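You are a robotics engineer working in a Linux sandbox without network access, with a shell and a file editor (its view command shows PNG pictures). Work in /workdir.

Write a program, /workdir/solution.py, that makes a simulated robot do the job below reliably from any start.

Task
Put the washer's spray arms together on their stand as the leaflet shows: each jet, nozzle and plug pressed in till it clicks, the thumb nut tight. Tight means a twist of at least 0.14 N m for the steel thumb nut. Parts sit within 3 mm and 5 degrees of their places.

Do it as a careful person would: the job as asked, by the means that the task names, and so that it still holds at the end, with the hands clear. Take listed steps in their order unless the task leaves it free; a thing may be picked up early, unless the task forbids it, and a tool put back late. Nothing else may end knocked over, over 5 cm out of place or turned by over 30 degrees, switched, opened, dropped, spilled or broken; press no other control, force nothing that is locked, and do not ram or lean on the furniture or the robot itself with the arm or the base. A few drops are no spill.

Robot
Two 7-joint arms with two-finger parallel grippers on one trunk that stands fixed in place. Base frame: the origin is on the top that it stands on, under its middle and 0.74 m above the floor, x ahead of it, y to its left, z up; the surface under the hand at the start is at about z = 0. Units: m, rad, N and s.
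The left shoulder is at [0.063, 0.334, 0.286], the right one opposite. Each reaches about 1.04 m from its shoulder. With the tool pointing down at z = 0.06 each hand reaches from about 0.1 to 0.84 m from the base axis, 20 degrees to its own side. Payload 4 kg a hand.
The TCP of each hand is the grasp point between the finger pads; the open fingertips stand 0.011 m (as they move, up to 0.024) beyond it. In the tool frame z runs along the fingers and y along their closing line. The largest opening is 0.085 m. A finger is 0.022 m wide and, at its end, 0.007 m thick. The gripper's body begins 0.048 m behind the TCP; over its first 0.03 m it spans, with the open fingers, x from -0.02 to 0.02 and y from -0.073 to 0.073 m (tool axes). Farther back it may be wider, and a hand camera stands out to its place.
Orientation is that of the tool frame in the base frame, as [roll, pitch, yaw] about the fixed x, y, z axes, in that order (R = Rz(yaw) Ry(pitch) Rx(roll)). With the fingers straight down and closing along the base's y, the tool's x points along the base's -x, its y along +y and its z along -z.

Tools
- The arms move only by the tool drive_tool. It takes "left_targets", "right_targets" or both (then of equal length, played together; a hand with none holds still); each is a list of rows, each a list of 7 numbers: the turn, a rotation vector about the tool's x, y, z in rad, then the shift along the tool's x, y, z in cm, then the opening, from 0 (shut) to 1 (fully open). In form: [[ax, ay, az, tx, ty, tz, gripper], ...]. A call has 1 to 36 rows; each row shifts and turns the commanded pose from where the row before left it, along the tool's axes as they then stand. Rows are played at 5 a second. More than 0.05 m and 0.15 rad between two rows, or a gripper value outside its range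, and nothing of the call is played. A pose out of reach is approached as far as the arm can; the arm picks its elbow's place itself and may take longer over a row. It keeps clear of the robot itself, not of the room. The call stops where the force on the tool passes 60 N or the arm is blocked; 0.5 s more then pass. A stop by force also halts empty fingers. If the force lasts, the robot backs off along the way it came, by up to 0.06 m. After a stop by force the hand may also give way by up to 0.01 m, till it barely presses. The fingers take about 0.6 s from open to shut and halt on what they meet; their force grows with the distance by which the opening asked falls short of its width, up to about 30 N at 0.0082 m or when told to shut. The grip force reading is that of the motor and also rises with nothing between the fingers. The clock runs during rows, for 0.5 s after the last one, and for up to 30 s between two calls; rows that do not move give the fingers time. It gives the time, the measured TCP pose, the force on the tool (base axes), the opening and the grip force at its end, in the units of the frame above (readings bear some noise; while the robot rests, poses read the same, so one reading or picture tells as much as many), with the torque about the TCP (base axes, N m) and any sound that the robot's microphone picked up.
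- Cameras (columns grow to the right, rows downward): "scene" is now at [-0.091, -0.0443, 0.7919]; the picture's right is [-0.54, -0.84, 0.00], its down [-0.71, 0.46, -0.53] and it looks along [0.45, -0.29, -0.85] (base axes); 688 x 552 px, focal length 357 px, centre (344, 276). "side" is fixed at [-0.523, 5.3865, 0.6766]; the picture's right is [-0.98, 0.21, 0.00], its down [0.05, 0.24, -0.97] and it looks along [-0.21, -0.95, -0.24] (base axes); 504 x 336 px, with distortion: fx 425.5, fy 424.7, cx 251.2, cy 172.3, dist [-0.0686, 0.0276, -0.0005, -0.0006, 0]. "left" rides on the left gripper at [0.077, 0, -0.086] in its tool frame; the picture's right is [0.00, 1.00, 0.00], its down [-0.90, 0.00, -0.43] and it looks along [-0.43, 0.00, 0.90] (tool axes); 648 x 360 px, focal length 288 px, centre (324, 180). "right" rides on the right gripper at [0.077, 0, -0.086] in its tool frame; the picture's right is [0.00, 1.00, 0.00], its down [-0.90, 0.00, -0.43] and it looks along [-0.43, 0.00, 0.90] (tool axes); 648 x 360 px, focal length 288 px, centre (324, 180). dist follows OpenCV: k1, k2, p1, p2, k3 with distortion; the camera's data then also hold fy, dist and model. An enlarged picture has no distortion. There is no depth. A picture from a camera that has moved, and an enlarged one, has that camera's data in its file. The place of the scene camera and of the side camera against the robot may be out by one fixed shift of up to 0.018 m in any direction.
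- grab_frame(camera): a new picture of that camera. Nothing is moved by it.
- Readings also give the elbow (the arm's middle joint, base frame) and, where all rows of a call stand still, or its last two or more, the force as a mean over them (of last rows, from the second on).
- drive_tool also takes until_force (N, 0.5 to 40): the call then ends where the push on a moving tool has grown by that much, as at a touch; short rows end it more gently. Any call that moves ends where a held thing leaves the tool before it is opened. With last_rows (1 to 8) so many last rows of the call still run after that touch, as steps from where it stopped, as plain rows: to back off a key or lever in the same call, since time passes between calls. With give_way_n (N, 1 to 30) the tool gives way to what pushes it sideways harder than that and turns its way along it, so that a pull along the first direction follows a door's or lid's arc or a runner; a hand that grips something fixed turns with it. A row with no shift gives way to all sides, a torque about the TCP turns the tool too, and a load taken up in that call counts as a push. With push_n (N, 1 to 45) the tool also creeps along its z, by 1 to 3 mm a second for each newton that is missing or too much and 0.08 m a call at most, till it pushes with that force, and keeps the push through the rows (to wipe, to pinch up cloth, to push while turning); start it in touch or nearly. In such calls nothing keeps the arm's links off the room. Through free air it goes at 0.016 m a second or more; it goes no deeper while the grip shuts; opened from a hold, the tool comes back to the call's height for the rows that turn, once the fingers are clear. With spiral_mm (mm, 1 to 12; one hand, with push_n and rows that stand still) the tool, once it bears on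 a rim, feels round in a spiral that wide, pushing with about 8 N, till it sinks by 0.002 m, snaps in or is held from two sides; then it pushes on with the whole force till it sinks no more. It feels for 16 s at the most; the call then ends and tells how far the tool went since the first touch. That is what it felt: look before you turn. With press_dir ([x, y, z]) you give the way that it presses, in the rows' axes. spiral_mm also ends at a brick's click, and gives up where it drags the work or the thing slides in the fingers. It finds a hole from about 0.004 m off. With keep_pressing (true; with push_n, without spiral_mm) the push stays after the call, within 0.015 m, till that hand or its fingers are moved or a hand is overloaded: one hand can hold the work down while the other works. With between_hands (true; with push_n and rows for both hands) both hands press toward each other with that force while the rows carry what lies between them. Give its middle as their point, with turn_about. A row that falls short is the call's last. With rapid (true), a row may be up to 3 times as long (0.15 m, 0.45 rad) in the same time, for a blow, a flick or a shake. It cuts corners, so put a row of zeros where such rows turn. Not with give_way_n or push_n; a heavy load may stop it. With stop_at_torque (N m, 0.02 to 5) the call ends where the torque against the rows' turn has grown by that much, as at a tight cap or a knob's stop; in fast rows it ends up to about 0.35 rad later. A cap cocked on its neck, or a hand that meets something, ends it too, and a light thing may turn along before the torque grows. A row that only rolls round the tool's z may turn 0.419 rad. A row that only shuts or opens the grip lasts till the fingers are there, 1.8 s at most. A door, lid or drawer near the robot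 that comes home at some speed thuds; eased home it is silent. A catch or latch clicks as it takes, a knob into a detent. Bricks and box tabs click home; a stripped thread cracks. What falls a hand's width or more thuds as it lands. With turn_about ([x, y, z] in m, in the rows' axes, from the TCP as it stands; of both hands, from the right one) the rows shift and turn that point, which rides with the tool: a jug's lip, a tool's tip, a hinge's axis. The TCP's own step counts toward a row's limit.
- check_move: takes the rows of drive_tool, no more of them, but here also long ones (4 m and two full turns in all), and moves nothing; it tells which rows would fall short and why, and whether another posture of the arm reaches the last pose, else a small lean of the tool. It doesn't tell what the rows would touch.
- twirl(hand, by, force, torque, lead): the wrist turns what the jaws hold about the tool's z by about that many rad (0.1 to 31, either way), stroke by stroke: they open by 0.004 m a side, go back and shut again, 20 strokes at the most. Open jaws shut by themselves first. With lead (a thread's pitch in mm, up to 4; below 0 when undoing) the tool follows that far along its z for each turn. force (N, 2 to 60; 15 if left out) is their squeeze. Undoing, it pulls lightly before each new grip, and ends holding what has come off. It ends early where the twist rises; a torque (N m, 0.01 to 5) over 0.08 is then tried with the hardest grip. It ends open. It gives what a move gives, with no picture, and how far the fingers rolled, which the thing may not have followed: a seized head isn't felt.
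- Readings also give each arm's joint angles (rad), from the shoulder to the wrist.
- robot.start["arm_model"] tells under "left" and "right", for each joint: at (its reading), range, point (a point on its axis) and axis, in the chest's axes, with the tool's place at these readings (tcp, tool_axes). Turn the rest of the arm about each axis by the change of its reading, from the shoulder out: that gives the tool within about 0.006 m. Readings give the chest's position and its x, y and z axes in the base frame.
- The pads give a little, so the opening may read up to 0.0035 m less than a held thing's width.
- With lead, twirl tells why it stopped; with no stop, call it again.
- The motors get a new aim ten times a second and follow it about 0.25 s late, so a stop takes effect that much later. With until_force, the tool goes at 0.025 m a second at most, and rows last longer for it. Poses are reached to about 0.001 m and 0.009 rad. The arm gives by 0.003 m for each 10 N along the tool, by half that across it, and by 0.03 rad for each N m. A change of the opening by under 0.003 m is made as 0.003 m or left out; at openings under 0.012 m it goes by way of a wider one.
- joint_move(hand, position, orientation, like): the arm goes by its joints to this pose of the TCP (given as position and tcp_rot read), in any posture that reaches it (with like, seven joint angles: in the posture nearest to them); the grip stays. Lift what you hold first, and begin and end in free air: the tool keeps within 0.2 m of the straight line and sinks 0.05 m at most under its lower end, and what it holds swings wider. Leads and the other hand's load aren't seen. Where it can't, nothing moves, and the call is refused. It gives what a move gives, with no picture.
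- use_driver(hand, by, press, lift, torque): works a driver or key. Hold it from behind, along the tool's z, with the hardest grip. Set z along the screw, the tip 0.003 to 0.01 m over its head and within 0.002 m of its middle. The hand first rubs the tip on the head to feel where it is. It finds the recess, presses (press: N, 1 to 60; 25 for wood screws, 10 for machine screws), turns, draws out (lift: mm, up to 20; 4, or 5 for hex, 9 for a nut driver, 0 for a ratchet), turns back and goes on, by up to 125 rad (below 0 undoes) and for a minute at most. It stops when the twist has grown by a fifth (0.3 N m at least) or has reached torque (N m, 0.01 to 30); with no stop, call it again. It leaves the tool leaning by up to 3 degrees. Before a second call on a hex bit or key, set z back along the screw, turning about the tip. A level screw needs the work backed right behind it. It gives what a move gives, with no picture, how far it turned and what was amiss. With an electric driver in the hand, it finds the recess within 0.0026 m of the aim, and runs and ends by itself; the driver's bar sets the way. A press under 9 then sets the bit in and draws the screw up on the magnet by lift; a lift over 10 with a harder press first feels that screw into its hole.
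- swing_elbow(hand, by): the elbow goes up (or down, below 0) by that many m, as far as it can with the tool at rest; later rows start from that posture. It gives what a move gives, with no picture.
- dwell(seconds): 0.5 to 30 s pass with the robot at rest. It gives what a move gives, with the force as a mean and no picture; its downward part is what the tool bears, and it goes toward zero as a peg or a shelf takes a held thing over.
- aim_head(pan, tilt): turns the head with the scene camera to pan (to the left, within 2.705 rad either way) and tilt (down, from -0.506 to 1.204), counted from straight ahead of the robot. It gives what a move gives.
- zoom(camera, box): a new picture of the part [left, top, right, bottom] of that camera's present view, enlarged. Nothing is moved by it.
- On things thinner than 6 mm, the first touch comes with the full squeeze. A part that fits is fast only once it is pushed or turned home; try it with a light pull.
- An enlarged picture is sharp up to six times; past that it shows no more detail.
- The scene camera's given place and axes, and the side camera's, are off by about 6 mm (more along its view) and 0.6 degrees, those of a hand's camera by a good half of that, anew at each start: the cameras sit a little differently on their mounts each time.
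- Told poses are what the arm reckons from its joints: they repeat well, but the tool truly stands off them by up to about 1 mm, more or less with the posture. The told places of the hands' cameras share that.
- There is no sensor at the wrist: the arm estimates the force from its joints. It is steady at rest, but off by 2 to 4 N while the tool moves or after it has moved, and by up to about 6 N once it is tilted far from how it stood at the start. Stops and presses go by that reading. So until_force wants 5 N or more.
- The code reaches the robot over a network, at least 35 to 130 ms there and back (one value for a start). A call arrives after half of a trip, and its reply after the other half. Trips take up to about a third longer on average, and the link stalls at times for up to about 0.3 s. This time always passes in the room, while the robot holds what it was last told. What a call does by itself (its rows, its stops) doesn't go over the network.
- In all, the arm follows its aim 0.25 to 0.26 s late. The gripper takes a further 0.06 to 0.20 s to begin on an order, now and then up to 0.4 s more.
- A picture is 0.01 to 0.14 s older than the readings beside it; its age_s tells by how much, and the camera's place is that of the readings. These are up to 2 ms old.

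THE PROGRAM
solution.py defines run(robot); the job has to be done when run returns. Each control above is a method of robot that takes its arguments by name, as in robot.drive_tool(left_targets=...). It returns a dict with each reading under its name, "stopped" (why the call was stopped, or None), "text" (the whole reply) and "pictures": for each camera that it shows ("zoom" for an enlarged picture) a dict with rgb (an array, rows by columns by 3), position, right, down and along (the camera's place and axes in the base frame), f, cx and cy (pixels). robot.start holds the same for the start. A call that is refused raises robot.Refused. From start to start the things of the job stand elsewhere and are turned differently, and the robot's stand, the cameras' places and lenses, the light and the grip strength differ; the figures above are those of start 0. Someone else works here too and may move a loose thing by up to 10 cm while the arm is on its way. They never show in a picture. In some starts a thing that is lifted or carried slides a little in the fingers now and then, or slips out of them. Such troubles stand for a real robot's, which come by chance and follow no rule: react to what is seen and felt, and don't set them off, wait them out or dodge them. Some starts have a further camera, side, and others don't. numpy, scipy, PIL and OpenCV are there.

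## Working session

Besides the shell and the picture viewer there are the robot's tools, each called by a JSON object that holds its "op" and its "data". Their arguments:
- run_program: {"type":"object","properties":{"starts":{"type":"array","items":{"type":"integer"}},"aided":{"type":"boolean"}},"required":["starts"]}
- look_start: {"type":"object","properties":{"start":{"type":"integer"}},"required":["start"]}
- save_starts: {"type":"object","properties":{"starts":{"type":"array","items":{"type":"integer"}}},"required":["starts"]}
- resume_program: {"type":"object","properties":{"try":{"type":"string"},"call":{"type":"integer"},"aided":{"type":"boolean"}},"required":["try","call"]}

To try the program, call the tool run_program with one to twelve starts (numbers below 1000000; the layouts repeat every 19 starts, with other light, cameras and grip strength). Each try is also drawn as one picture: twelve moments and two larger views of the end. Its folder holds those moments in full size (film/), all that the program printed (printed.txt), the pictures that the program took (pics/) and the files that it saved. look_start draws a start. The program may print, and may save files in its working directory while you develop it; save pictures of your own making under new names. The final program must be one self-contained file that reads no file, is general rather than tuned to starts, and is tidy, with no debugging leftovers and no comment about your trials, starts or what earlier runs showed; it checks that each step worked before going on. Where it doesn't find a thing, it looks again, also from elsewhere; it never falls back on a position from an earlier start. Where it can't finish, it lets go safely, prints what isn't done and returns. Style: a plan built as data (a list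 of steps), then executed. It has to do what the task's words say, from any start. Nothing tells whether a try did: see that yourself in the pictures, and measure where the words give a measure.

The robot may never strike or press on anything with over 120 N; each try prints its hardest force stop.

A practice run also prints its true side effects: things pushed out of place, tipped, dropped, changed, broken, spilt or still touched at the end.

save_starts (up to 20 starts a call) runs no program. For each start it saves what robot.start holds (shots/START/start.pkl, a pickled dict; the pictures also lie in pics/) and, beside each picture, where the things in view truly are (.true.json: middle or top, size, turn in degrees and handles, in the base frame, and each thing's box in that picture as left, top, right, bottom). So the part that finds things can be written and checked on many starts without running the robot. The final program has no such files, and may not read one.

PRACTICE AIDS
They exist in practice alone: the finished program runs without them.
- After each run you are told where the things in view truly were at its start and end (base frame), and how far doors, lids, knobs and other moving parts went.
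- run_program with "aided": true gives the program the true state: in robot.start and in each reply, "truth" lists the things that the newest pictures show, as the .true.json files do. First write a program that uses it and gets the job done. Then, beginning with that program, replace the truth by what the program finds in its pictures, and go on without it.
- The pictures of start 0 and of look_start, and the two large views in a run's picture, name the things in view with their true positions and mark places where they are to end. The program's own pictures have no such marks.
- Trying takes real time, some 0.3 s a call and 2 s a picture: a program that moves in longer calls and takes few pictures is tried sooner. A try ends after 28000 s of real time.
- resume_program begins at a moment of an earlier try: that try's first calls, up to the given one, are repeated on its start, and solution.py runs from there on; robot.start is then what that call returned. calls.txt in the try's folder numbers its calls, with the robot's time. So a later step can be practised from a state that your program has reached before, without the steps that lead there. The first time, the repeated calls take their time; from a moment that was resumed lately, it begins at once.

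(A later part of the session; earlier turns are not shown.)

```bash
cd /workdir && ls && wc -l src/* && cat src/50_parts.py
```

```text
backup
dev
dump.py
pics
runs
shots
solution.py
src
start0
    14 src/00_head.py
   120 src/10_geometry.py
   111 src/20_view.py
   104 src/30_solids.py
   106 src/32_shapes.py
   119 src/34_fit.py
   137 src/40_robot_model.py
   112 src/42_router.py
   174 src/50_parts.py
   115 src/52_bench.py
   219 src/54_detect.py
   288 src/60_arm.py
   147 src/62_grasps.py
   118 src/70_scout.py
   286 src/72_planner.py
    77 src/74_gauges.py
   490 src/80_fitter.py
   118 src/90_plan.py
  2855 total
# ---------------------------------------------------------------- the stand and the parts (sizes in mm)

PLATE_TOP, FLANGE_TOP, SPINDLE_TOP = 0.006, 0.024, 0.1175
SADDLE_HALF, NUT_HUB = 0.00565, 0.0051
PLATE_HALF = np.array([0.104, 0.134])
HOLE_RADII = (4.65, 3.7)
SADDLES = ((106.0, 24.8, 33.7, 43.6, 0.0), (82.8, 18.7, 79.4, 88.8, math.pi / 2))


def box(low, high):
    return block(Pose(), np.array(low) / 1000, np.array(high) / 1000)


def saddle(distance, half_width, seat, top, yaw):
    """A fork that holds a spray arm, across the y axis and then turned by `yaw`."""
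    ear = [(half_width, top - 2), (half_width - 2, top), (half_width - 3.7, top), (half_width - 5.7, top - 2),
           (half_width - 5.7, seat)]
    shape = prism([(-half_width, 6), (half_width, 6), *ear, *[(-x, y) for x, y in ear[::-1]]], -5.65, 5.65, 0.003)
    shape.solids = [box((-half_width, 6, -5.65), (half_width, seat, 5.65))] + [
        box((side * half_width, seat, -5.65), (side * (half_width - 5.7), top, 5.65)) for side in (1, -1)]
    return shape.at(flat_pose(0, 0, yaw) * Pose((0.0, distance / 1000, 0.0), turn((math.pi / 2, 0.0, 0.0))))


def stand_shape():
    shape = prism(rounded(208, 267.5, 1, 1), 0, 6, 0.005)
    shape.solids = [box((-104, -134, 0), (104, 134, 6))]
    shape += lathe([(24, 6), (24, 10), (20, 10), (20, 24), (7, 24), (7, 102), (4, 106), (4, 116.5), (3, 117.5),
                    (0, 117.5)], 0.002)
    for *sizes, yaw in SADDLES:
        shape += saddle(*sizes, yaw) + saddle(*sizes, yaw + math.pi)
    return shape


def leaflet_shape():
    """The lines along the leaflet's foot, from the middle of it; it leans back toward x."""
    shape = line((0, -210, 0), (0, 210, 0), 0.008)
    for y, low in ((-210, 0), (0, 8), (210, 0)):
        shape += line((0, y, low), (0, y, 45), 0.008)
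    shape.solids = [box((0, -214, 0), (30, 214, 297)), box((-6, -220, 45), (36, 220, 303))]
    shape = shape.at(Pose((0.0, 0.0, 0.006), about_y(math.radians(30.3))))
    shape.solids += [box((0, -214, 0), (60, 214, 6)), box((60, -214, 0), (199, 214, 100)),
                     box((110, -220, 100), (199, 220, 196))]
    return shape


def pad_shape(opening):
    """The edges of the finger pads that the hand's own camera sees."""
    inner, tip = 500 * opening + 3.6 * opening, 1000 * fingertip(opening)
    base, shape = tip - 37.5, Shape()
    for side in (1, -1):
        for (x0, y0, z0), (x1, y1, z1) in (
                ((11, 6.65, base + 1), (11, 6.65, tip - 8)), ((11, 1.55, base + 1), (11, 1.55, tip - 5)),
                ((11, 2, base), (11, 6, base)), ((9.4, 1, tip - 1), (9.4, 6, tip - 1)),
                ((-11, 0, base + 3), (-11, 0, tip - 7)), ((-6, 0, tip), (6, 0, tip)),
                ((10, 1.55, base), (-10, 1.55, base))):
            shape += line((x0, side * (inner + y0), z0), (x1, side * (inner + y1), z1), 0.0007)
    return shape


class Kind:
    """A sort of part. Its form is a washer or a bar, with the origin under its middle, or a peg, with the origin
    in its shoulder, the head up and the stem down. Its postures are the elevations of its axis in which it usually
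    lies; the odd ones are those in which it may come to rest after a fall."""

    def __init__(self, name, form, colour, shape, radius, height, **sizes):
        self.name, self.form, self.colour, self.shape = name, form, colour, shape
        self.radius, self.height = radius / 1000, height / 1000
        self.stem = sizes.get("stem", 0.0) / 1000
        self.ends = [(side * sizes.get("length", 0.0) / 2000, 0.0, 0.0) for side in (1, -1)]
        self.barrel = sizes.get("barrel", height) / 1000
        self.holes = [side * x / 1000 for x in sizes.get("holes", ()) for side in (1, -1)]
        self.postures, self.odd_postures = sizes.get("postures", ()), sizes.get("odd_postures", ())
        self.points = np.vstack([surface(solid, 0.008) for solid in shape.solids])


def washer(name, colour, radius, height, hole, outer_chamfer, inner_chamfer, postures=(math.pi / 2,)):
    shape = lathe([(hole, 0), (radius - outer_chamfer, 0), (radius, outer_chamfer), (radius, height - outer_chamfer),
                   (radius - outer_chamfer, height), (hole + inner_chamfer, height), (hole, height - inner_chamfer),
                   (hole, 0)], 0.0015)
    shape.solids = [drum(Pose(), radius / 1000, 0.0, (height - inner_chamfer) / 1000)]
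    odd_postures = (1.3, 0.3) if 0.0 in postures else (1.3, 1.05, 0.7, 0.35, 0.0)
    return Kind(name, "washer", colour, shape, radius, height, postures=postures, odd_postures=odd_postures)


def thumb_nut():
    """A knurled disc on a narrower hub."""
    shape = lathe([(4.35, 0.45), (4.8, 0), (8.45, 0), (9, 0.55), (9, 5.1), (14.2, 5.1), (14.95, 5.85), (14.95, 15.25),
                   (14.2, 16), (4.8, 16), (4.35, 15.55), (4.35, 0.45), (4.8, 0)], 0.0015)
    shape.solids = [drum(Pose(), 0.009, 0.0, NUT_HUB), drum(Pose(), 0.01495, NUT_HUB, 0.01555)]
    return Kind("thumb nut", "washer", "steel", shape, 14.95, 16, postures=(math.pi / 2,), odd_postures=(1.3, 1.1))


def bar(name, colour, length, width, height, corner, holes, hole_radius, hub):
    shape = prism(rounded(length, width, corner), 0, height, 0.004) + hub
    shape.solids.append(box((1 - length / 2, -width / 2, 0), (length / 2 - 1, width / 2, height)))
    for x in holes:
        shape += bore(x, 0, height, hole_radius) + bore(-x, 0, height, hole_radius)
    return Kind(name, "bar", colour, shape, width / 2, height, length=length, holes=holes)


def peg(name, colour, radius, barrel, crown, height, stem_radius, stem):
    shape = lathe([(0, -stem), (stem_radius - 1.3, -stem), (stem_radius, 1.9 - stem), (stem_radius, 0), (radius, 0),
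                   (radius, barrel), (crown, height), (0, height)], 0.0007)
    return Kind(name, "peg", colour, shape, radius, height, stem=stem, barrel=barrel, postures=(-math.pi / 2, 0.0),
                odd_postures=(-1.15, -0.7, -0.3, 0.3, 0.7))


STAND, LEAFLET = stand_shape(), leaflet_shape()
RING = washer("bearing ring", "green", 18, 10, 7.5, 0.7, 1.1)
SLEEVE = washer("spacer sleeve", "black", 12.9, 22, 7.5, 0.5, 1.0, postures=(math.pi / 2, 0.0))
BUSH = washer("brass bush", "yellow", 13.95, 8, 7.5, 0.5, 1.0)
NUT, NUT_MOUTH = thumb_nut(), lathe([(6, 0), (4.8, 0), (4.35, -0.45), (4.35, -2)], 0.0005)
WASH_ARM = bar("wash arm", "steel", 340, 35.9, 18, 12, (154, 122, 90, 55), HOLE_RADII[0], lathe(
    [(16.3, 18), (16.3, 23.4), (15.7, 24), (8.7, 24), (7.7, 23), (7.7, 20)], 0.002))
RINSE_ARM = bar("rinse arm", "grey", 250, 24, 16, 8, (106, 58), HOLE_RADII[1], bore(0, 0, 16, 7.3))
PLUG = peg("black end plug", "black", 8.8, 12.5, 7.3, 14.05, 4.4, 10)
ORANGE_JET = peg("orange jet", "orange", 8.42, 11.1, 5.4, 15.1, 4.4, 10)
BLUE_JET = peg("blue jet", "blue", 8.42, 11.1, 5.4, 15.1, 4.4, 10)
NOZZLE = peg("red nozzle", "red", 6.88, 10.5, 4.0, 13.95, 3.4, 9)
KINDS = (WASH_ARM, RINSE_ARM, RING, SLEEVE, BUSH, NUT, PLUG, ORANGE_JET, BLUE_JET, NOZZLE)


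class Thing:
    """A part at a pose, and how well the pictures bore that out."""

    def __init__(self, kind, pose, merit=1.0):
        self.kind, self.pose, self.merit = kind, pose, merit

    @property
    def middle(self):
        return self.pose.out((0.0, 0.0, self.kind.height / 2))

    @property
    def axis(self):
        return self.pose.R[:, 2]

    @property
    def points(self):
        return self.pose.out(self.kind.points)

    @property
    def foot(self):
        return min(map(lowest, self.solids()))

    @property
    def is_lying(self):
        return abs(self.axis[2]) < 0.9

    @property
    def is_askew(self):
        """Whether it leans on something, or has come to rest in an odd way."""
        if self.kind.form == "bar":
            return self.pose.out(self.kind.ends)[:, 2].max() > 0.003
        elevation = math.asin(np.clip(self.axis[2], -1.0, 1.0))
        return all(abs(elevation - usual) > 0.1 for usual in self.kind.postures)

    def solids(self, margin=0.0):
        return moved(self.kind.shape.solids, self.pose, margin)

    def sinks_into(self, solids):
        return Solids(solids).clearance(np.vstack([self.points, self.middle])) < -0.003

    def overlaps(self, other):
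        return self.sinks_into(other.solids()) or other.sinks_into(self.solids())


def solids_of(things, margin=0.0):
    return [solid for thing in things for solid in thing.solids(margin)]


def resting(kind, middle, axis, level):
    """The pose of a part that rests at a level with its middle over a point."""
    pose = axis_pose(middle - axis * kind.height / 2, axis)
    return pose.raised(level - Thing(kind, pose).foot)
```

```bash
cd /workdir && cat src/30_solids.py src/32_shapes.py && cat dev/exp.py
```

```text
# ---------------------------------------------------------------- solids

Solid = namedtuple("Solid", "pose half is_round margin")


def block(frame, low, high, margin=0.0):
    """A box between two corners of a frame."""
    low, high = np.array(low, float), np.array(high, float)
    return Solid(Pose(frame.out((low + high) / 2), frame.R), np.abs(high - low) / 2, False, margin)


def drum(frame, radius, bottom, top, margin=0.0):
    """A cylinder round a frame's z."""
    centre = frame.out((0.0, 0.0, (bottom + top) / 2))
    return Solid(Pose(centre, frame.R), np.array([radius, radius, (top - bottom) / 2]), True, margin)


def rod(a, b, radius, margin=0.0):
    a, b = np.array(a, float), np.array(b, float)
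    return drum(axis_pose(a, b - a), radius, 0.0, np.linalg.norm(b - a), margin)


def moved(solids, frame, margin=0.0):
    return [solid._replace(pose=frame * solid.pose, margin=solid.margin + margin) for solid in solids]


def corners(solid):
    """Points whose convex hull is the solid."""
    if solid.is_round:
        rim = [(math.cos(a), math.sin(a)) for a in np.arange(16) * math.pi / 8]
    else:
        rim = list(itertools.product((-1, 1), repeat=2))
    return solid.pose.out(np.array([(x, y, z) for x, y in rim for z in (-1, 1)]) * solid.half)


def lowest(solid):
    """The height of a solid's lowest point."""
    x, y, z = np.abs(solid.pose.R[2]) * solid.half
    return solid.pose.p[2] - z - (math.hypot(x, y) if solid.is_round else x + y)


def surface(solid, spacing):
    """Points spread over the surface of a solid."""
    ticks = [np.linspace(-h, h, max(2, math.ceil(2 * h / spacing) + 1)) for h in solid.half]
    if solid.is_round:
        radius = solid.half[0]
        angles = np.linspace(0, 2 * math.pi, max(8, math.ceil(2 * math.pi * radius / spacing)), endpoint=False)
        points = [(radius * math.cos(a), radius * math.sin(a), z) for a in angles for z in ticks[2]]
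        points += [(0.0, 0.0, ticks[2][0]), (0.0, 0.0, ticks[2][-1])]
    else:
        points = np.stack(np.meshgrid(*ticks), -1).reshape(-1, 3)
        points = points[np.isclose(np.abs(points), solid.half).any(1)]
    return solid.pose.out(points)


class Solids:
    """A set of solids, to measure distances to and to test lines of sight against."""

    def __init__(self, solids):
        self.members = list(solids)
        self.origins = np.array([s.pose.p for s in solids]).reshape(-1, 3)
        self.axes = np.array([s.pose.R for s in solids]).reshape(-1, 3, 3)
        self.halves = np.array([s.half for s in solids]).reshape(-1, 3)
        self.is_round = np.array([s.is_round for s in solids], bool)
        self.margins = np.array([s.margin for s in solids])

    def distances(self, points, which=slice(None)):
        """Solids by points: the distance between them, less the solid's margin."""
        local = (points[None] - self.origins[which, None]) @ self.axes[which]
        over = np.abs(local) - self.halves[which, None]
        is_round = self.is_round[which]
        radial = np.hypot(local[is_round, :, 0], local[is_round, :, 1]) - self.halves[which][is_round, :1]
        over[is_round, :, 0], over[is_round, :, 1] = radial, -1.0
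        outside = np.maximum(over, 0.0)
        depth = np.minimum(np.maximum(np.maximum(over[..., 0], over[..., 1]), over[..., 2]), 0.0)
        return np.sqrt(np.einsum("ijk,ijk->ij", outside, outside)) + depth - self.margins[which, None]

    def clearance(self, points, radii=0.0, enough=0.03):
        """The least gap between balls and the solids; no more than `enough` is told."""
        middle = (points.min(0) + points.max(0)) / 2
        reach = (np.linalg.norm(points - middle, axis=1) + radii).max()
        near = self.distances(middle[None])[:, 0] < reach + enough
        return min(enough, (self.distances(points, near) - radii).min()) if near.any() else enough

    def hide(self, eye, points, grow=0.0):
        """Which of the points cannot be seen from `eye`."""
        rays = np.reshape(points, (-1, 3)) - eye
        hidden = np.zeros(len(rays), bool)
        offsets, sizes = self.origins - eye, np.linalg.norm(self.halves, axis=1) + abs(grow)
        shares = np.clip(offsets @ rays.T / np.sum(rays * rays, 1), 0.0, 1.0)
        misses = np.sum(offsets * offsets, 1)[:, None] - shares * (2 * offsets @ rays.T - shares * np.sum(rays * rays, 1))
        for index in np.flatnonzero((misses < sizes[:, None] ** 2).any(1)):
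            axes, half = self.axes[index], self.halves[index] + grow
            start, ray = -offsets[index] @ axes, rays @ axes + 1e-12
            first, second = (-half - start) / ray, (half - start) / ray
            enter, leave = np.minimum(first, second), np.maximum(first, second)
            if self.is_round[index]:
                a, b = ray[:, 0] ** 2 + ray[:, 1] ** 2, ray[:, :2] @ start[:2]
                square = b * b - a * (start[:2] @ start[:2] - half[0] ** 2)
                root = np.sign(square) * np.sqrt(np.abs(square))
                enter[:, :2], leave[:, :2] = ((-b - root) / a)[:, None], ((-b + root) / a)[:, None]
            enter = np.maximum(np.maximum(enter[:, 0], enter[:, 1]), np.maximum(enter[:, 2], 0.0))
            hidden |= enter < np.minimum(np.minimum(leave[:, 0], leave[:, 1]), np.minimum(leave[:, 2], 1.0))
        return hidden.reshape(np.shape(points)[:-1])
# ---------------------------------------------------------------- shapes, as the edges that a camera sees


class Shape:
    """Creases (point, tangent and the normals of the two faces that meet there), cones round upright axes
    (x, y, r0, z0, r1, z1) and solids that stand in for the body where it hides things."""

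    def __init__(self, creases=(), cones=(), solids=(), spacing=0.001):
        self.creases = np.array(creases, float).reshape(-1, 4, 3)
        self.cones, self.solids, self.spacing = list(cones), list(solids), spacing

    def __add__(self, other):
        return Shape(np.vstack([self.creases, other.creases]), self.cones + other.cones,
                     self.solids + other.solids, min(self.spacing, other.spacing))

    def at(self, frame):
        creases = self.creases @ frame.R.T
        creases[:, 0] += frame.p
        cones = [(*frame.out((x, y, 0.0))[:2], r0, z0 + frame.p[2], r1, z1 + frame.p[2])
                 for x, y, r0, z0, r1, z1 in self.cones]
        return Shape(creases, cones, moved(self.solids, frame), self.spacing)

    def edges(self, eye):
        """Points, tangents and weights of the edges that show from `eye`."""
        points, tangents, first, second = self.creases.transpose(1, 0, 2)
        sight = unit(eye - points)
        facing = np.sort([np.sum(sight * first, 1), np.sum(sight * second, 1)], axis=0)
        weights = np.where(facing[0] < 0, 1.0, 0.7 * np.minimum(1 - np.sum(first * second, 1), 1.0))
        found = [np.column_stack([points, tangents, weights])[facing[1] > 0.02]]
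        for x, y, r0, z0, r1, z1 in self.cones:
            level, length = math.hypot(eye[0] - x, eye[1] - y), math.hypot(r1 - r0, z1 - z0)
            cosine = (r0 + (r1 - r0) * (eye[2] - z0) / (z1 - z0)) / max(level, 1e-9)
            if abs(cosine) < 0.95:
                steps = ticks(length, self.spacing)[:, None]
                for side in (1, -1):
                    outward = heading(math.atan2(eye[1] - y, eye[0] - x) + side * math.acos(cosine))
                    a, b = (x, y, z0) + r0 * outward, (x, y, z1) + r1 * outward
                    found.append(np.hstack([a + steps * (b - a), np.tile([*unit(b - a), 1.0], (len(steps), 1))]))
        found = np.vstack(found)
        if self.solids:
            lifted = found[:, :3] + 0.0005 * unit(eye - found[:, :3])
            found = found[~Solids(self.solids).hide(eye, lifted, -0.0003)]
        return found[:, :3], found[:, 3:6], found[:, 6]


def ticks(length, spacing):
    """The middles of equal pieces of a length, as shares of it."""
    count = max(1, round(length / spacing))
    return (np.arange(count) + 0.5) / count


def lathe(profile, spacing=0.001, solid=True):
    """A turned shape; the profile's (r, z) in mm run outward along the bottom, up, and inward along the top."""
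    profile = np.array(profile, float) / 1000
    runs = unit(np.diff(profile, axis=0))
    creases, cones, solids = [], [], []
    for (r, z), before, after in zip(profile[1:-1], runs[:-1], runs[1:]):
        if before[0] * after[1] - before[1] * after[0] > 0.2:
            for angle in 2 * math.pi * ticks(2 * math.pi * r, min(spacing, r / 2.5)):
                outward = heading(angle)
                creases.append([r * outward + z * UP, heading(angle + math.pi / 2),
                                before[1] * outward - before[0] * UP, after[1] * outward - after[0] * UP])
    for (r0, z0), (r1, z1) in zip(profile, profile[1:]):
        if z1 > z0:
            cones.append((0.0, 0.0, r0, z0, r1, z1))
            solids.append(drum(Pose(), min(r0, r1), z0, z1))
    return Shape(creases, cones, solids if solid else (), spacing)


def bore(x, y, z, radius, spacing=0.001):
    """The rim of a hole in a level face; sizes in mm."""
    rim = lathe([(radius + 1, z), (radius, z), (radius, z - 1)], spacing)
    return rim.at(Pose((x / 1000, y / 1000, 0.0)))


def line(a, b, spacing=0.001, first=UP, second=-UP):
    """A straight crease between two points in mm; without normals it shows from every side."""
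    a, b = np.array(a, float) / 1000, np.array(b, float) / 1000
    steps = ticks(np.linalg.norm(b - a), spacing)
    return Shape([[a + step * (b - a), unit(b - a), first, second] for step in steps], spacing=spacing)


def prism(corners, bottom, top, spacing=0.003, chamfer=0.0):
    """The edges of an upright prism over corners in mm that run anticlockwise."""
    corners = np.array([(x, y, 0.0) for x, y in corners])
    runs = np.roll(corners, -1, axis=0) - corners
    outwards = unit(np.cross(runs, UP))
    shape = Shape(spacing=spacing)
    for corner, run, outward, before in zip(corners, runs, outwards, np.roll(outwards, 1, axis=0)):
        faces = [(0.0, bottom, -UP, outward), (0.0, top, outward, UP)]
        if chamfer:
            low, high = unit(outward - UP), unit(outward + UP)
            faces = [(0.0, bottom + chamfer, low, outward), (0.0, top - chamfer, outward, high), (chamfer, top, high, UP)]
        for inset, z, first, second in faces:
            start = corner - inset * outward + z * UP
            shape += line(start, start + run, spacing, first, second)
        if np.cross(before, outward)[2] > 0.6:
            shape += line(corner + bottom * UP, corner + top * UP, spacing, before, outward)
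    return shape


def rounded(length, width, radius, pieces=5):
    """The corners of a rectangle with rounded corners, anticlockwise."""
    return [(sx * (length / 2 - radius) + radius * math.cos(a), sy * (width / 2 - radius) + radius * math.sin(a))
            for quarter, (sx, sy) in enumerate(((1, 1), (-1, 1), (-1, -1), (1, -1)))
            for a in (quarter + np.linspace(0, 1, pieces + 1)) * math.pi / 2]
# experiment: turn the nut over, forget it, find it and take it; lay a nozzle by the other arm's foot
def _snap(arm, thing, tag):
    v = arm.look_at(thing.points, 0.015); LOG('SNAP', tag, _G.pic, true_of(thing.kind, centre(thing.kind, thing.pose)))
def _flip(job):
    f = job.fitter; b = f.bench; seat = job.seat = next(s for s in job.seats.values() if s.kind is NUT)
    B = f.planner().berths(seat, b.of_kind(NUT)[0].middle)
    rim = [(c - ROUNDABOUT, t) for c, t in B if t.is_lying]
    over = [(c, Thing(NUT, t.pose * Pose((0, 0, NUT.height), about_y(math.pi)))) for c, t in B if not t.is_lying]
    arm = f.fetch(lambda: f.planner().shifting_pick(b.of_kind(NUT), rim), 'nut')
    f.lay_down(arm, rim + [(c + 9, t) for c, t in over]); _snap(arm, b.loose[-1], 'snap')
    t = b.loose.pop(); job.scout.search(NUT, 1, t.middle); LOG('SEEN', [(x.merit, x.axis) for x in b.of_kind(NUT)])
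    arm = f.take(seat); LOG('TAKEN'); f.lay_down(arm, B); _snap(arm, b.loose[-1], 'snap')
def _foot(job):
    f = job.fitter; b = f.bench; seat = job.seat = next(s for s in job.seats.values() if s.kind is NOZZLE)
    f.recover(seat)
    foot = min((a.foot.pose.p for a in job.arms), key=lambda p: np.linalg.norm(p - b.stand.p))
    for r in (0.066, 0.062):
        berths = [(0.0, Thing(NOZZLE, resting(NOZZLE, foot * LEVEL + r * heading(a), heading(a + s), 0.0))) for a in YAWS for s in (1.57, -1.57)]
        S = Solids(b.solids()); berths = [x for x in berths if S.clearance(x[1].points) > 0.01 and b.holds(x[1].middle, 0.05)]
        plain = f.planner
        if not f.planner().brushing().shifting_pick(b.of_kind(NOZZLE), berths): LOG('NO BERTH', r); break
        f.planner = lambda extra=(): plain(extra).brushing()
        arm = f.fetch(lambda: f.planner().shifting_pick(b.of_kind(NOZZLE), berths), 'nozzle')
        f.lay_down(arm, berths); f.planner = plain; t = b.loose.pop(); _snap(arm, t, 'snap'); n = len(b.of_kind(NOZZLE))
        job.scout.search(NOZZLE, n + 1, t.middle); LOG('FOUND', len(b.of_kind(NOZZLE)) - n)
        B = f.planner().berths(seat, t.middle)
        near = lambda: [x for x in b.of_kind(NOZZLE) if np.linalg.norm(x.middle - t.middle) < .1]
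        f.lay_down(f.fetch(lambda: f.planner().way_out(near(), B), 'it'), B)
PLAN[2:] = [Step('flip', _flip, (), 1, False), Step('foot', _foot, (), 1, False)]
```

```bash
cd /workdir && cat src/52_bench.py src/54_detect.py
```

```text
# ---------------------------------------------------------------- what is known of the bench

WORK_AREA = np.array([(-0.45, -0.62), (0.4, 0.64)])
BOARD_TOP = 0.014


class Bench:
    """The stand; the leaflet and the work place, given in the stand's frame; and the parts, loose or fitted."""

    def __init__(self, stand, leaflet):
        self.stand, self.leaflet = stand, leaflet
        self.boards, self.loose, self.fitted = [], [], []
        self.chart = Chart(stand.p[:2] + WORK_AREA[0], stand.p[:2] + WORK_AREA[1], 0.003)
        self.wood = np.zeros(self.chart.shape, bool)

    def holds(self, points, border=0.0):
        local = self.stand.into(points)[..., :2]
        return np.all((local > WORK_AREA[0] + border) & (local < WORK_AREA[1] - border), axis=-1)

    def is_on_spindle(self, thing):
        """Whether the spindle passes through a washer or bar that is not yet fitted, or points at it from close by."""
        is_free = thing.kind.form != "peg" and all(other.kind is not thing.kind for other in self.fitted)
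        return is_free and np.hypot(*self.stand.into(thing.pose.p)[:2]) < 0.01 and thing.pose.p[2] > 0.02

    def furniture(self):
        """The skirting, the walls, the next work place, the robot's mast and the leaflet."""
        stand = self.stand
        solids = [block(stand, (0.41, -1.0, 0.0), (0.6, 2.0, 0.1), 0.005),
                  block(stand, (0.42, -1.0, 0.0), (0.6, 2.0, 1.5), 0.008),
                  block(stand, (-1.0, -0.8, 0.0), (0.6, -0.635, 1.5), 0.015),
                  block(stand, (0.1, 0.68, 0.0), (0.41, 1.6, 0.27), 0.015),
                  block(stand, (-0.45, 0.68, 0.0), (0.1, 1.6, 0.06), 0.015),
                  drum(Pose(), 0.051, 0.0, 0.09, 0.003),
                  block(Pose(), (-0.16, -0.028, 0.085), (0.079, 0.028, 0.111), 0.004),
                  block(Pose(), (-0.12, -0.02, 0.1), (0.02, 0.02, 0.6), 0.02),
                  block(Pose(), (-0.12, -0.045, 0.6), (0.045, 0.045, 0.9), 0.015)]
        return solids + moved(LEAFLET.solids, stand * self.leaflet, 0.002)

    def solids(self):
        plate, *uprights = moved(STAND.solids, self.stand)
        return (self.furniture() + self.boards + [plate] + moved(uprights, Pose(), 0.001)
                + solids_of(self.loose, 0.001) + solids_of(self.fitted))

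    def shelves(self):
        """The level faces that a part may lie on, as boxes, the highest first."""
        boxes = moved(STAND.solids[:1], self.stand) + self.boards
        boxes += [thing.solids()[-1] for thing in self.loose + self.fitted if thing.kind.form == "bar"]
        return sorted(boxes, key=lambda shelf: -shelf.pose.p[2] - shelf.half[2])

    def levels_along(self, view, pixel, height):
        """Each level on which a thing may rest that shows at a pixel with a point `height` over its foot,
        with that point."""
        found = []
        for shelf in self.shelves():
            level = shelf.pose.p[2] + shelf.half[2]
            point = view.on_plane(pixel, level + height)
            if level + height < view.eye.p[2] and np.all(np.abs(shelf.pose.into(point)[:2]) < shelf.half[:2]):
                found.append((level, point))
                if level < 0.03:
                    return found
        return found + [(0.0, view.on_plane(pixel, height))]

    def level_under(self, thing):
        for shelf in self.shelves():
            level = shelf.pose.p[2] + shelf.half[2]
            if level < thing.middle[2] and np.all(np.abs(shelf.pose.into(thing.middle)[:2]) < shelf.half[:2]):
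                return level
        return 0.0

    def footing(self, thing):
        """The level from which the grasps of a thing are reckoned."""
        level = self.level_under(thing)
        if thing.is_askew:
            return max(level, thing.foot if thing.is_lying else thing.middle[2] - thing.kind.height / 2)
        return level if thing.foot < level + 0.004 else thing.foot

    def note_boards(self, view, is_wood, is_clear):
        """Add a view's wooden pixels to the chart, and box in each wooden patch."""
        points = np.concatenate([self.chart.points(0.002), self.chart.points(BOARD_TOP)])
        seen, wood = (np.minimum(*np.split(view.sample(np.float32(mask), view.pixels(points), cv2.BORDER_CONSTANT), 2))
                      for mask in (is_clear, is_wood))
        is_steep = unit(view.eye.p - self.chart.points(0.0))[..., 2] > 0.65
        self.wood = np.where(is_steep & (seen > 0.99), wood > 0.3, self.wood)
        patches = ndimage.binary_opening(ndimage.binary_closing(self.wood), iterations=2)
        labels, count = ndimage.label(patches)
        self.boards = []
        for label in range(1, count + 1):
            cells = np.argwhere(labels == label)
            if len(cells) * self.chart.cell ** 2 > 0.0015:
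                (x, y), sides, angle = cv2.minAreaRect(self.chart.place(cells, 0.0)[:, :2].astype(np.float32))
                half = np.array(sides) / 2 + self.chart.cell / 2
                frame = flat_pose(x, y, math.radians(angle))
                self.boards.append(block(frame, (*-half, 0.0), (*half, BOARD_TOP), 0.001))

    def note(self, thing):
        """Take in a sighting: of things that claim the same room, a bar stays, or else the better seen one."""
        def rank(one):
            return one.kind.form == "bar", one.merit

        rivals = [known for known in self.loose
                  if known.kind is thing.kind and thing.kind.form == "bar" or known.overlaps(thing)]
        if all(rank(thing) > rank(rival) for rival in rivals):
            self.loose = [known for known in self.loose if known not in rivals] + [thing]

    @contextlib.contextmanager
    def without(self, thing):
        loose = self.loose
        self.loose = [other for other in loose if other is not thing]
        try:
            yield
        finally:
            self.loose = loose

    def of_kind(self, kind):
        return [thing for thing in self.loose if thing.kind is kind]
# ---------------------------------------------------------------- finding things in pictures

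HUES = {"red": (-60, -12), "orange": (-16, 17), "yellow": (5, 50), "green": (75, 145), "blue": (160, 215)}
NEW_MERIT, KNOWN_MERIT, SURE_MERIT = 0.47, 0.33, 0.65
ODD_LEVELS = np.arange(0.008, 0.1, 0.012)


def plate_places(view):
    """The likeliest places of the stand's grey-blue plate in a view from high above, with their scores."""
    chart = Chart((0.1, -0.9), (0.8, 0.9), 0.004)
    pixels = view.pixels(chart.points(PLATE_TOP))
    colours, inside = view.sample(view.log, pixels), view.holds(pixels)
    if not inside.any():
        return []
    bright, warm, _ = shades(colours - np.median(colours[inside], 0))
    plate = np.clip((-warm - 0.06) / 0.1, 0, 1) * (bright < 0.05) * (bright > -1.0) * (warm > -0.6) * inside
    beyond = (np.abs(np.stack(np.indices((91, 91)), -1) - 45) * chart.cell - PLATE_HALF).max(-1)
    within, around = beyond < 0, (beyond > 0.004) & (beyond < 0.03)
    kernel = within / within.sum() - around / around.sum()
    scores = cv2.filter2D(plate.astype(np.float32), -1, kernel.astype(np.float32), borderType=cv2.BORDER_CONSTANT)
    return [(score, chart.place(cell[::-1], 0.0)) for score, cell in peaks(scores, 30, 0.2)[:2]]


def find_bench(view):
    """The bench round the stand and the leaflet that a view from high above shows, or None."""
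    for _, place in plate_places(view):
        starts = scan(STAND, [flat_pose(*place[:2], a) for a in (-0.06, 0, 0.06)], [view], (0.03, 0.03, 0), 0.003, count=3)
        stand = best_fit(STAND, starts, [view], freedom((0.01, 0.01, 0.006), (0.008, 0.008, 0.02)), reaches=(4, 3, 2))
        poses = [stand.pose * flat_pose(0.19, 0, a) for a in np.linspace(-0.2, 0.2, 9)]
        starts = scan(LEAFLET, poses, [view], (0.08, 0.12, 0), 0.005, count=5)
        leaflet = best_fit(LEAFLET, starts, [view], freedom((0.01, 0.01, 0.002), (0.005, 0.01, 0.04)), reaches=(4, 3, 2))
        if min(stand.support, leaflet.support) > 0.45 and min(stand.seen, leaflet.seen) > 0.4:
            behind = stand.pose.inverse() * leaflet.pose
            return Bench(flat_pose(*stand.pose.p[:2], stand.pose.yaw), flat_pose(*behind.p[:2], behind.yaw))
    return None


def camera_mount(pictures):
    """Where a hand's camera truly sits, from pictures of the finger pads, each with its opening."""
    sights = [(pad_shape(opening), View(picture, CAMERA_MOUNT)) for picture, opening in pictures]
    starts = scan(sights[0][0], [Pose()], [sights[0][1]], (0.012, 0.012, 0.012), 0.0015, count=3)
    fits = [fit(sights, Pose(), freedom([0.005] * 3, [0.007] * 3), None, start, (12, 8, 4, 3, 2)) for start in starts]
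    best = max(fits, key=lambda result: result.support)
    return best.pose.inverse() * CAMERA_MOUNT, best.support


def peaks(image, radius, least):
    """The local maxima of an image over `least`, highest first, as (value, (column, row))."""
    is_top = (image >= ndimage.maximum_filter(image, 2 * round(radius) + 1)) & (image > least)
    labels, count = ndimage.label(is_top)
    found = [(float(image[round(v), round(u)]), np.array([u, v]))
             for v, u in ndimage.center_of_mass(is_top, labels, range(1, count + 1))]
    return sorted(found, key=lambda entry: -entry[0])


class Survey:
    """One view of the bench, read for the parts that lie in it."""

    def __init__(self, view, bench):
        self.view, self.bench, self.masks = view, bench, {}
        self.fixed = moved(STAND.solids[1:], bench.stand) + solids_of(bench.fitted)
        self.known = self.fixed + bench.furniture() + view.screen.members
        ground = view.on_plane(np.stack(np.indices((view.height, view.width))[::-1], -1), 0.0)
        bars = solids_of(thing for thing in bench.fitted if thing.kind.form == "bar")
        hidden = view.cover(solids_of(thing for thing in bench.fitted if thing.kind.form != "bar")
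                            + bench.furniture() + view.screen.members) | view.cover(self.fixed) & ~view.cover(bars)
        self.is_clear = bench.holds(ground) & ~ndimage.binary_dilation(hidden, iterations=2)
        self.scale = 1 / view.pixel_size(ground[view.height // 2, view.width // 2])
        table = self.is_clear & ~view.cover(bench.shelves())
        self.table_share = table.mean()
        white = np.median(view.log[table if self.table_share > 0.05 else np.ones_like(table)], 0)
        self.bright, warm, green = shades(view.log - white)
        self.hue, self.strength = np.degrees(np.arctan2(1.15 * green, warm)), np.hypot(1.15 * green, warm)

    def darkness(self, size):
        """By how much each pixel is darker than what lies round it within `size`."""
        across = 2 * round(size * self.scale / 2) + 1
        return cv2.morphologyEx(self.bright, cv2.MORPH_BLACKHAT, np.ones((across, across), np.uint8))

    def hue_between(self, low, high):
        return (self.hue - low) % 360 < high - low

    def mask(self, colour):
        if colour not in self.masks:
            self.masks[colour] = self.pixels_of(colour)
        return self.masks[colour]

    def pixels_of(self, colour):
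        if colour == "black":
            return (self.strength < 0.45) & ((self.darkness(0.06) > 0.55) | (self.bright < -1.2))
        if colour == "wood":
            return (self.strength > 0.2) & (self.strength < 0.8) & self.hue_between(5, 55) & (self.bright > -0.95)
        return (self.strength > 0.45) & self.hue_between(*HUES[colour])

    def blobs(self, colour, size):
        """The pixels round which a colour gathers, the plainest first."""
        share = cv2.GaussianBlur((self.mask(colour) & self.is_clear).astype(np.float32), (0, 0), size * self.scale)
        return [pixel for _, pixel in peaks(share, 1.6 * size * self.scale, 0.3)[:10]]

    def holes(self):
        """The pixels of small dark spots."""
        dark = cv2.GaussianBlur(self.darkness(0.02) * (self.strength < 0.9), (0, 0), 0.002 * self.scale)
        return [pixel for _, pixel in peaks(dark * self.is_clear, 0.008 * self.scale, 0.25)[:60]]

    def colour_match(self, thing):
        """How well a thing's outline is filled by its colour, and no more than that, from 0 to 1.
        Shadows round a black thing do not count against it, as long as they are lighter."""
        colour, body = thing.kind.colour, self.view.cover(thing.solids())
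        inside = body & self.is_clear
        if colour in ("steel", "grey"):
            return float(np.mean(self.strength[inside] < 0.33)) if inside.any() else 0.0
        outside, mask = ndimage.distance_transform_edt(~body) / self.scale, self.mask(colour)
        around = (outside > 0.002) & (outside < 0.006) & self.is_clear
        if not inside.any() or not around.any():
            return 0.0
        alike = mask & (self.bright < np.median(self.bright[inside]) + 0.3) if colour == "black" else mask
        return min(1.0, mask[inside].mean() / (0.85 if thing.kind.form == "peg" else 0.7)) * (1 - alike[around].mean())

    def judge(self, kind, starts):
        """The thing of this kind that fits best from one of these poses, with its merit."""
        is_askew = Thing(kind, starts[0]).is_askew
        result = best_fit(kind.shape, starts, [self.view], lying_freedom(kind, is_askew), Solids(self.known),
                          (8, 6, 4, 3, 2) if is_askew else (4, 3, 2))
        thing, seen = Thing(kind, result.pose), min(1.0, result.seen / (0.55 if kind.form == "bar" else 0.8))
        thing.merit = result.support * self.colour_match(thing) * seen * (0.85 if is_askew else 1.0)
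        return self.which_way_up(thing) if kind is NUT and not is_askew and thing.merit > KNOWN_MERIT else thing

    def which_way_up(self, nut):
        """An upturned nut has much the same outline, but its hole shows in another place within that."""
        disc, top = nut.pose.out([(0.0, 0.0, (NUT_HUB + NUT.height) / 2), (0.0, 0.0, NUT.height)])
        other_top = np.array([*self.view.on_plane(self.view.pixels(disc), disc[2] - NUT_HUB)[:2], top[2]])
        upright, upturned = (best_fit(NUT_MOUTH, [Pose(place)], [self.view], freedom((0.0003, 0.0003, 0.0)), None, (3, 2))
                             for place in (top, other_top))
        return Thing(NUT, Pose(other_top, about_y(math.pi)), nut.merit) if upturned.support > upright.support + 0.2 else nut

    def posed(self, kind, places, elevations):
        """Readings of a washer or peg that rests at one of some places, with its axis at one of some elevations."""
        axes, reach = [axis for elevation in elevations for axis in directions(elevation)], 0.6 * kind.radius
        for level, point in places:
            poses = [resting(kind, point, axis, level) for axis in axes]
            starts = scan(kind.shape, poses, [self.view], (reach, reach, 0), 0.0012, count=max(2, len(elevations)))
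            yield self.judge(kind, starts)

    def small_part(self, kind, pixel, height, is_sought):
        """The best reading of a blob as a washer or peg."""
        places = self.bench.levels_along(self.view, pixel, height)
        thing = likeliest(thing for posture in kind.postures for thing in self.posed(kind, places, [posture]))
        if is_sought and thing.merit < SURE_MERIT:
            return likeliest([thing, *self.posed(kind, places, kind.odd_postures)])
        return thing

    def bars(self, kind, holes, level):
        """Readings of a bar at a level, wherever its row of holes lies well on the dark spots."""
        spots = np.array([self.view.on_plane(pixel, level + kind.height) for pixel in holes]).reshape(-1, 3)
        places, found = np.array(kind.holes + [0.0]), []
        for a, b in itertools.combinations(spots, 2):
            gap = np.linalg.norm(b - a)
            for first in places[np.abs(places[None] - places[:, None] - gap).min(1) < 0.003] if gap > 0.025 else ():
                row = a + (places - first)[:, None] * (b - a) / gap
                misses = np.linalg.norm(row[:, None] - spots, axis=2).min(1)
                if np.sum(misses < 0.004) >= 3:
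                    pose = flat_pose(*row[-1, :2], math.atan2(b[1] - a[1], b[0] - a[0]), level)
                    found.append((np.maximum(1 - misses / 0.008, 0).sum(), pose))
        starts = []
        for _, pose in sorted(found, key=lambda entry: -entry[0]):
            if len(starts) < 4 and all(np.linalg.norm(pose.p - start.p) > 0.01 for start in starts):
                starts.append(pose)
        return [self.judge(kind, [start]) for start in starts]

    def sightings(self, kind, holes, is_sought):
        if kind.form == "bar":
            found = self.bars(kind, holes, 0.0)
            if is_sought and all(thing.merit < SURE_MERIT for thing in found):
                found += [thing for level in ODD_LEVELS for thing in self.bars(kind, holes, level)]
            return found
        if kind is NUT:
            bars = [thing for thing in self.bench.loose + self.bench.fitted if thing.kind.form == "bar"]
            drilled = self.view.cover(self.bench.boards + solids_of(bars))
            return [self.small_part(kind, pixel, kind.height, is_sought) for pixel in holes
                    if not drilled[round(pixel[1]), round(pixel[0])]]
        size = (0.55 if kind.form == "peg" else 0.75) * kind.radius
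        return [self.small_part(kind, pixel, kind.height / 2, is_sought and rank < 5)
                for rank, pixel in enumerate(self.blobs(kind.colour, size))]

    def is_in_view(self, thing):
        others = Solids(self.known + solids_of(known for known in self.bench.loose if known is not thing))
        share = visible_edges(thing.kind.shape, thing.pose, self.view, others)[-1]
        return share > (0.6 if thing.kind.form == "bar" else 0.85)

    def again(self, thing):
        """A new reading of a known thing."""
        lift = 0.0 if thing.is_askew else self.bench.level_under(thing) - thing.foot
        return self.judge(thing.kind, [thing.pose.raised(lift)])

    def take_in(self, sought=None, focus=None):
        """Note the boards and the parts, in place of the focus and of all that should be in view."""
        bench, holes = self.bench, self.holes()
        if self.table_share > 0.3:
            bench.note_boards(self.view, self.mask("wood"), self.is_clear)
        for kind in KINDS:
            expected = [thing for thing in bench.of_kind(kind) if thing is focus or self.is_in_view(thing)]
            bench.loose = [thing for thing in bench.loose if thing not in expected]
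            found = [thing for thing in self.sightings(kind, holes, kind is sought) if thing.merit > NEW_MERIT]
            for thing in found + [thing for thing in map(self.again, expected) if thing.merit > KNOWN_MERIT]:
                if bench.holds(thing.middle) and (bench.is_on_spindle(thing) or not thing.sinks_into(self.fixed)):
                    bench.note(thing)


def likeliest(things):
    return max(things, key=lambda thing: thing.merit)


def lying_freedom(kind, is_askew):
    """How far the pose of a part that rests on the bench may be off a first guess."""
    if not is_askew:
        return freedom((0.004, 0.004, 0.0006), (0.004, 0.004, 0.2 if kind.form == "peg" else 0.03))
    if kind.form == "bar":
        return freedom((0.006, 0.006, 0.008), (0.12, 0.12, 0.03))
    return freedom((0.004, 0.004, 0.002), (0.15, 0.15, 0.2))
```

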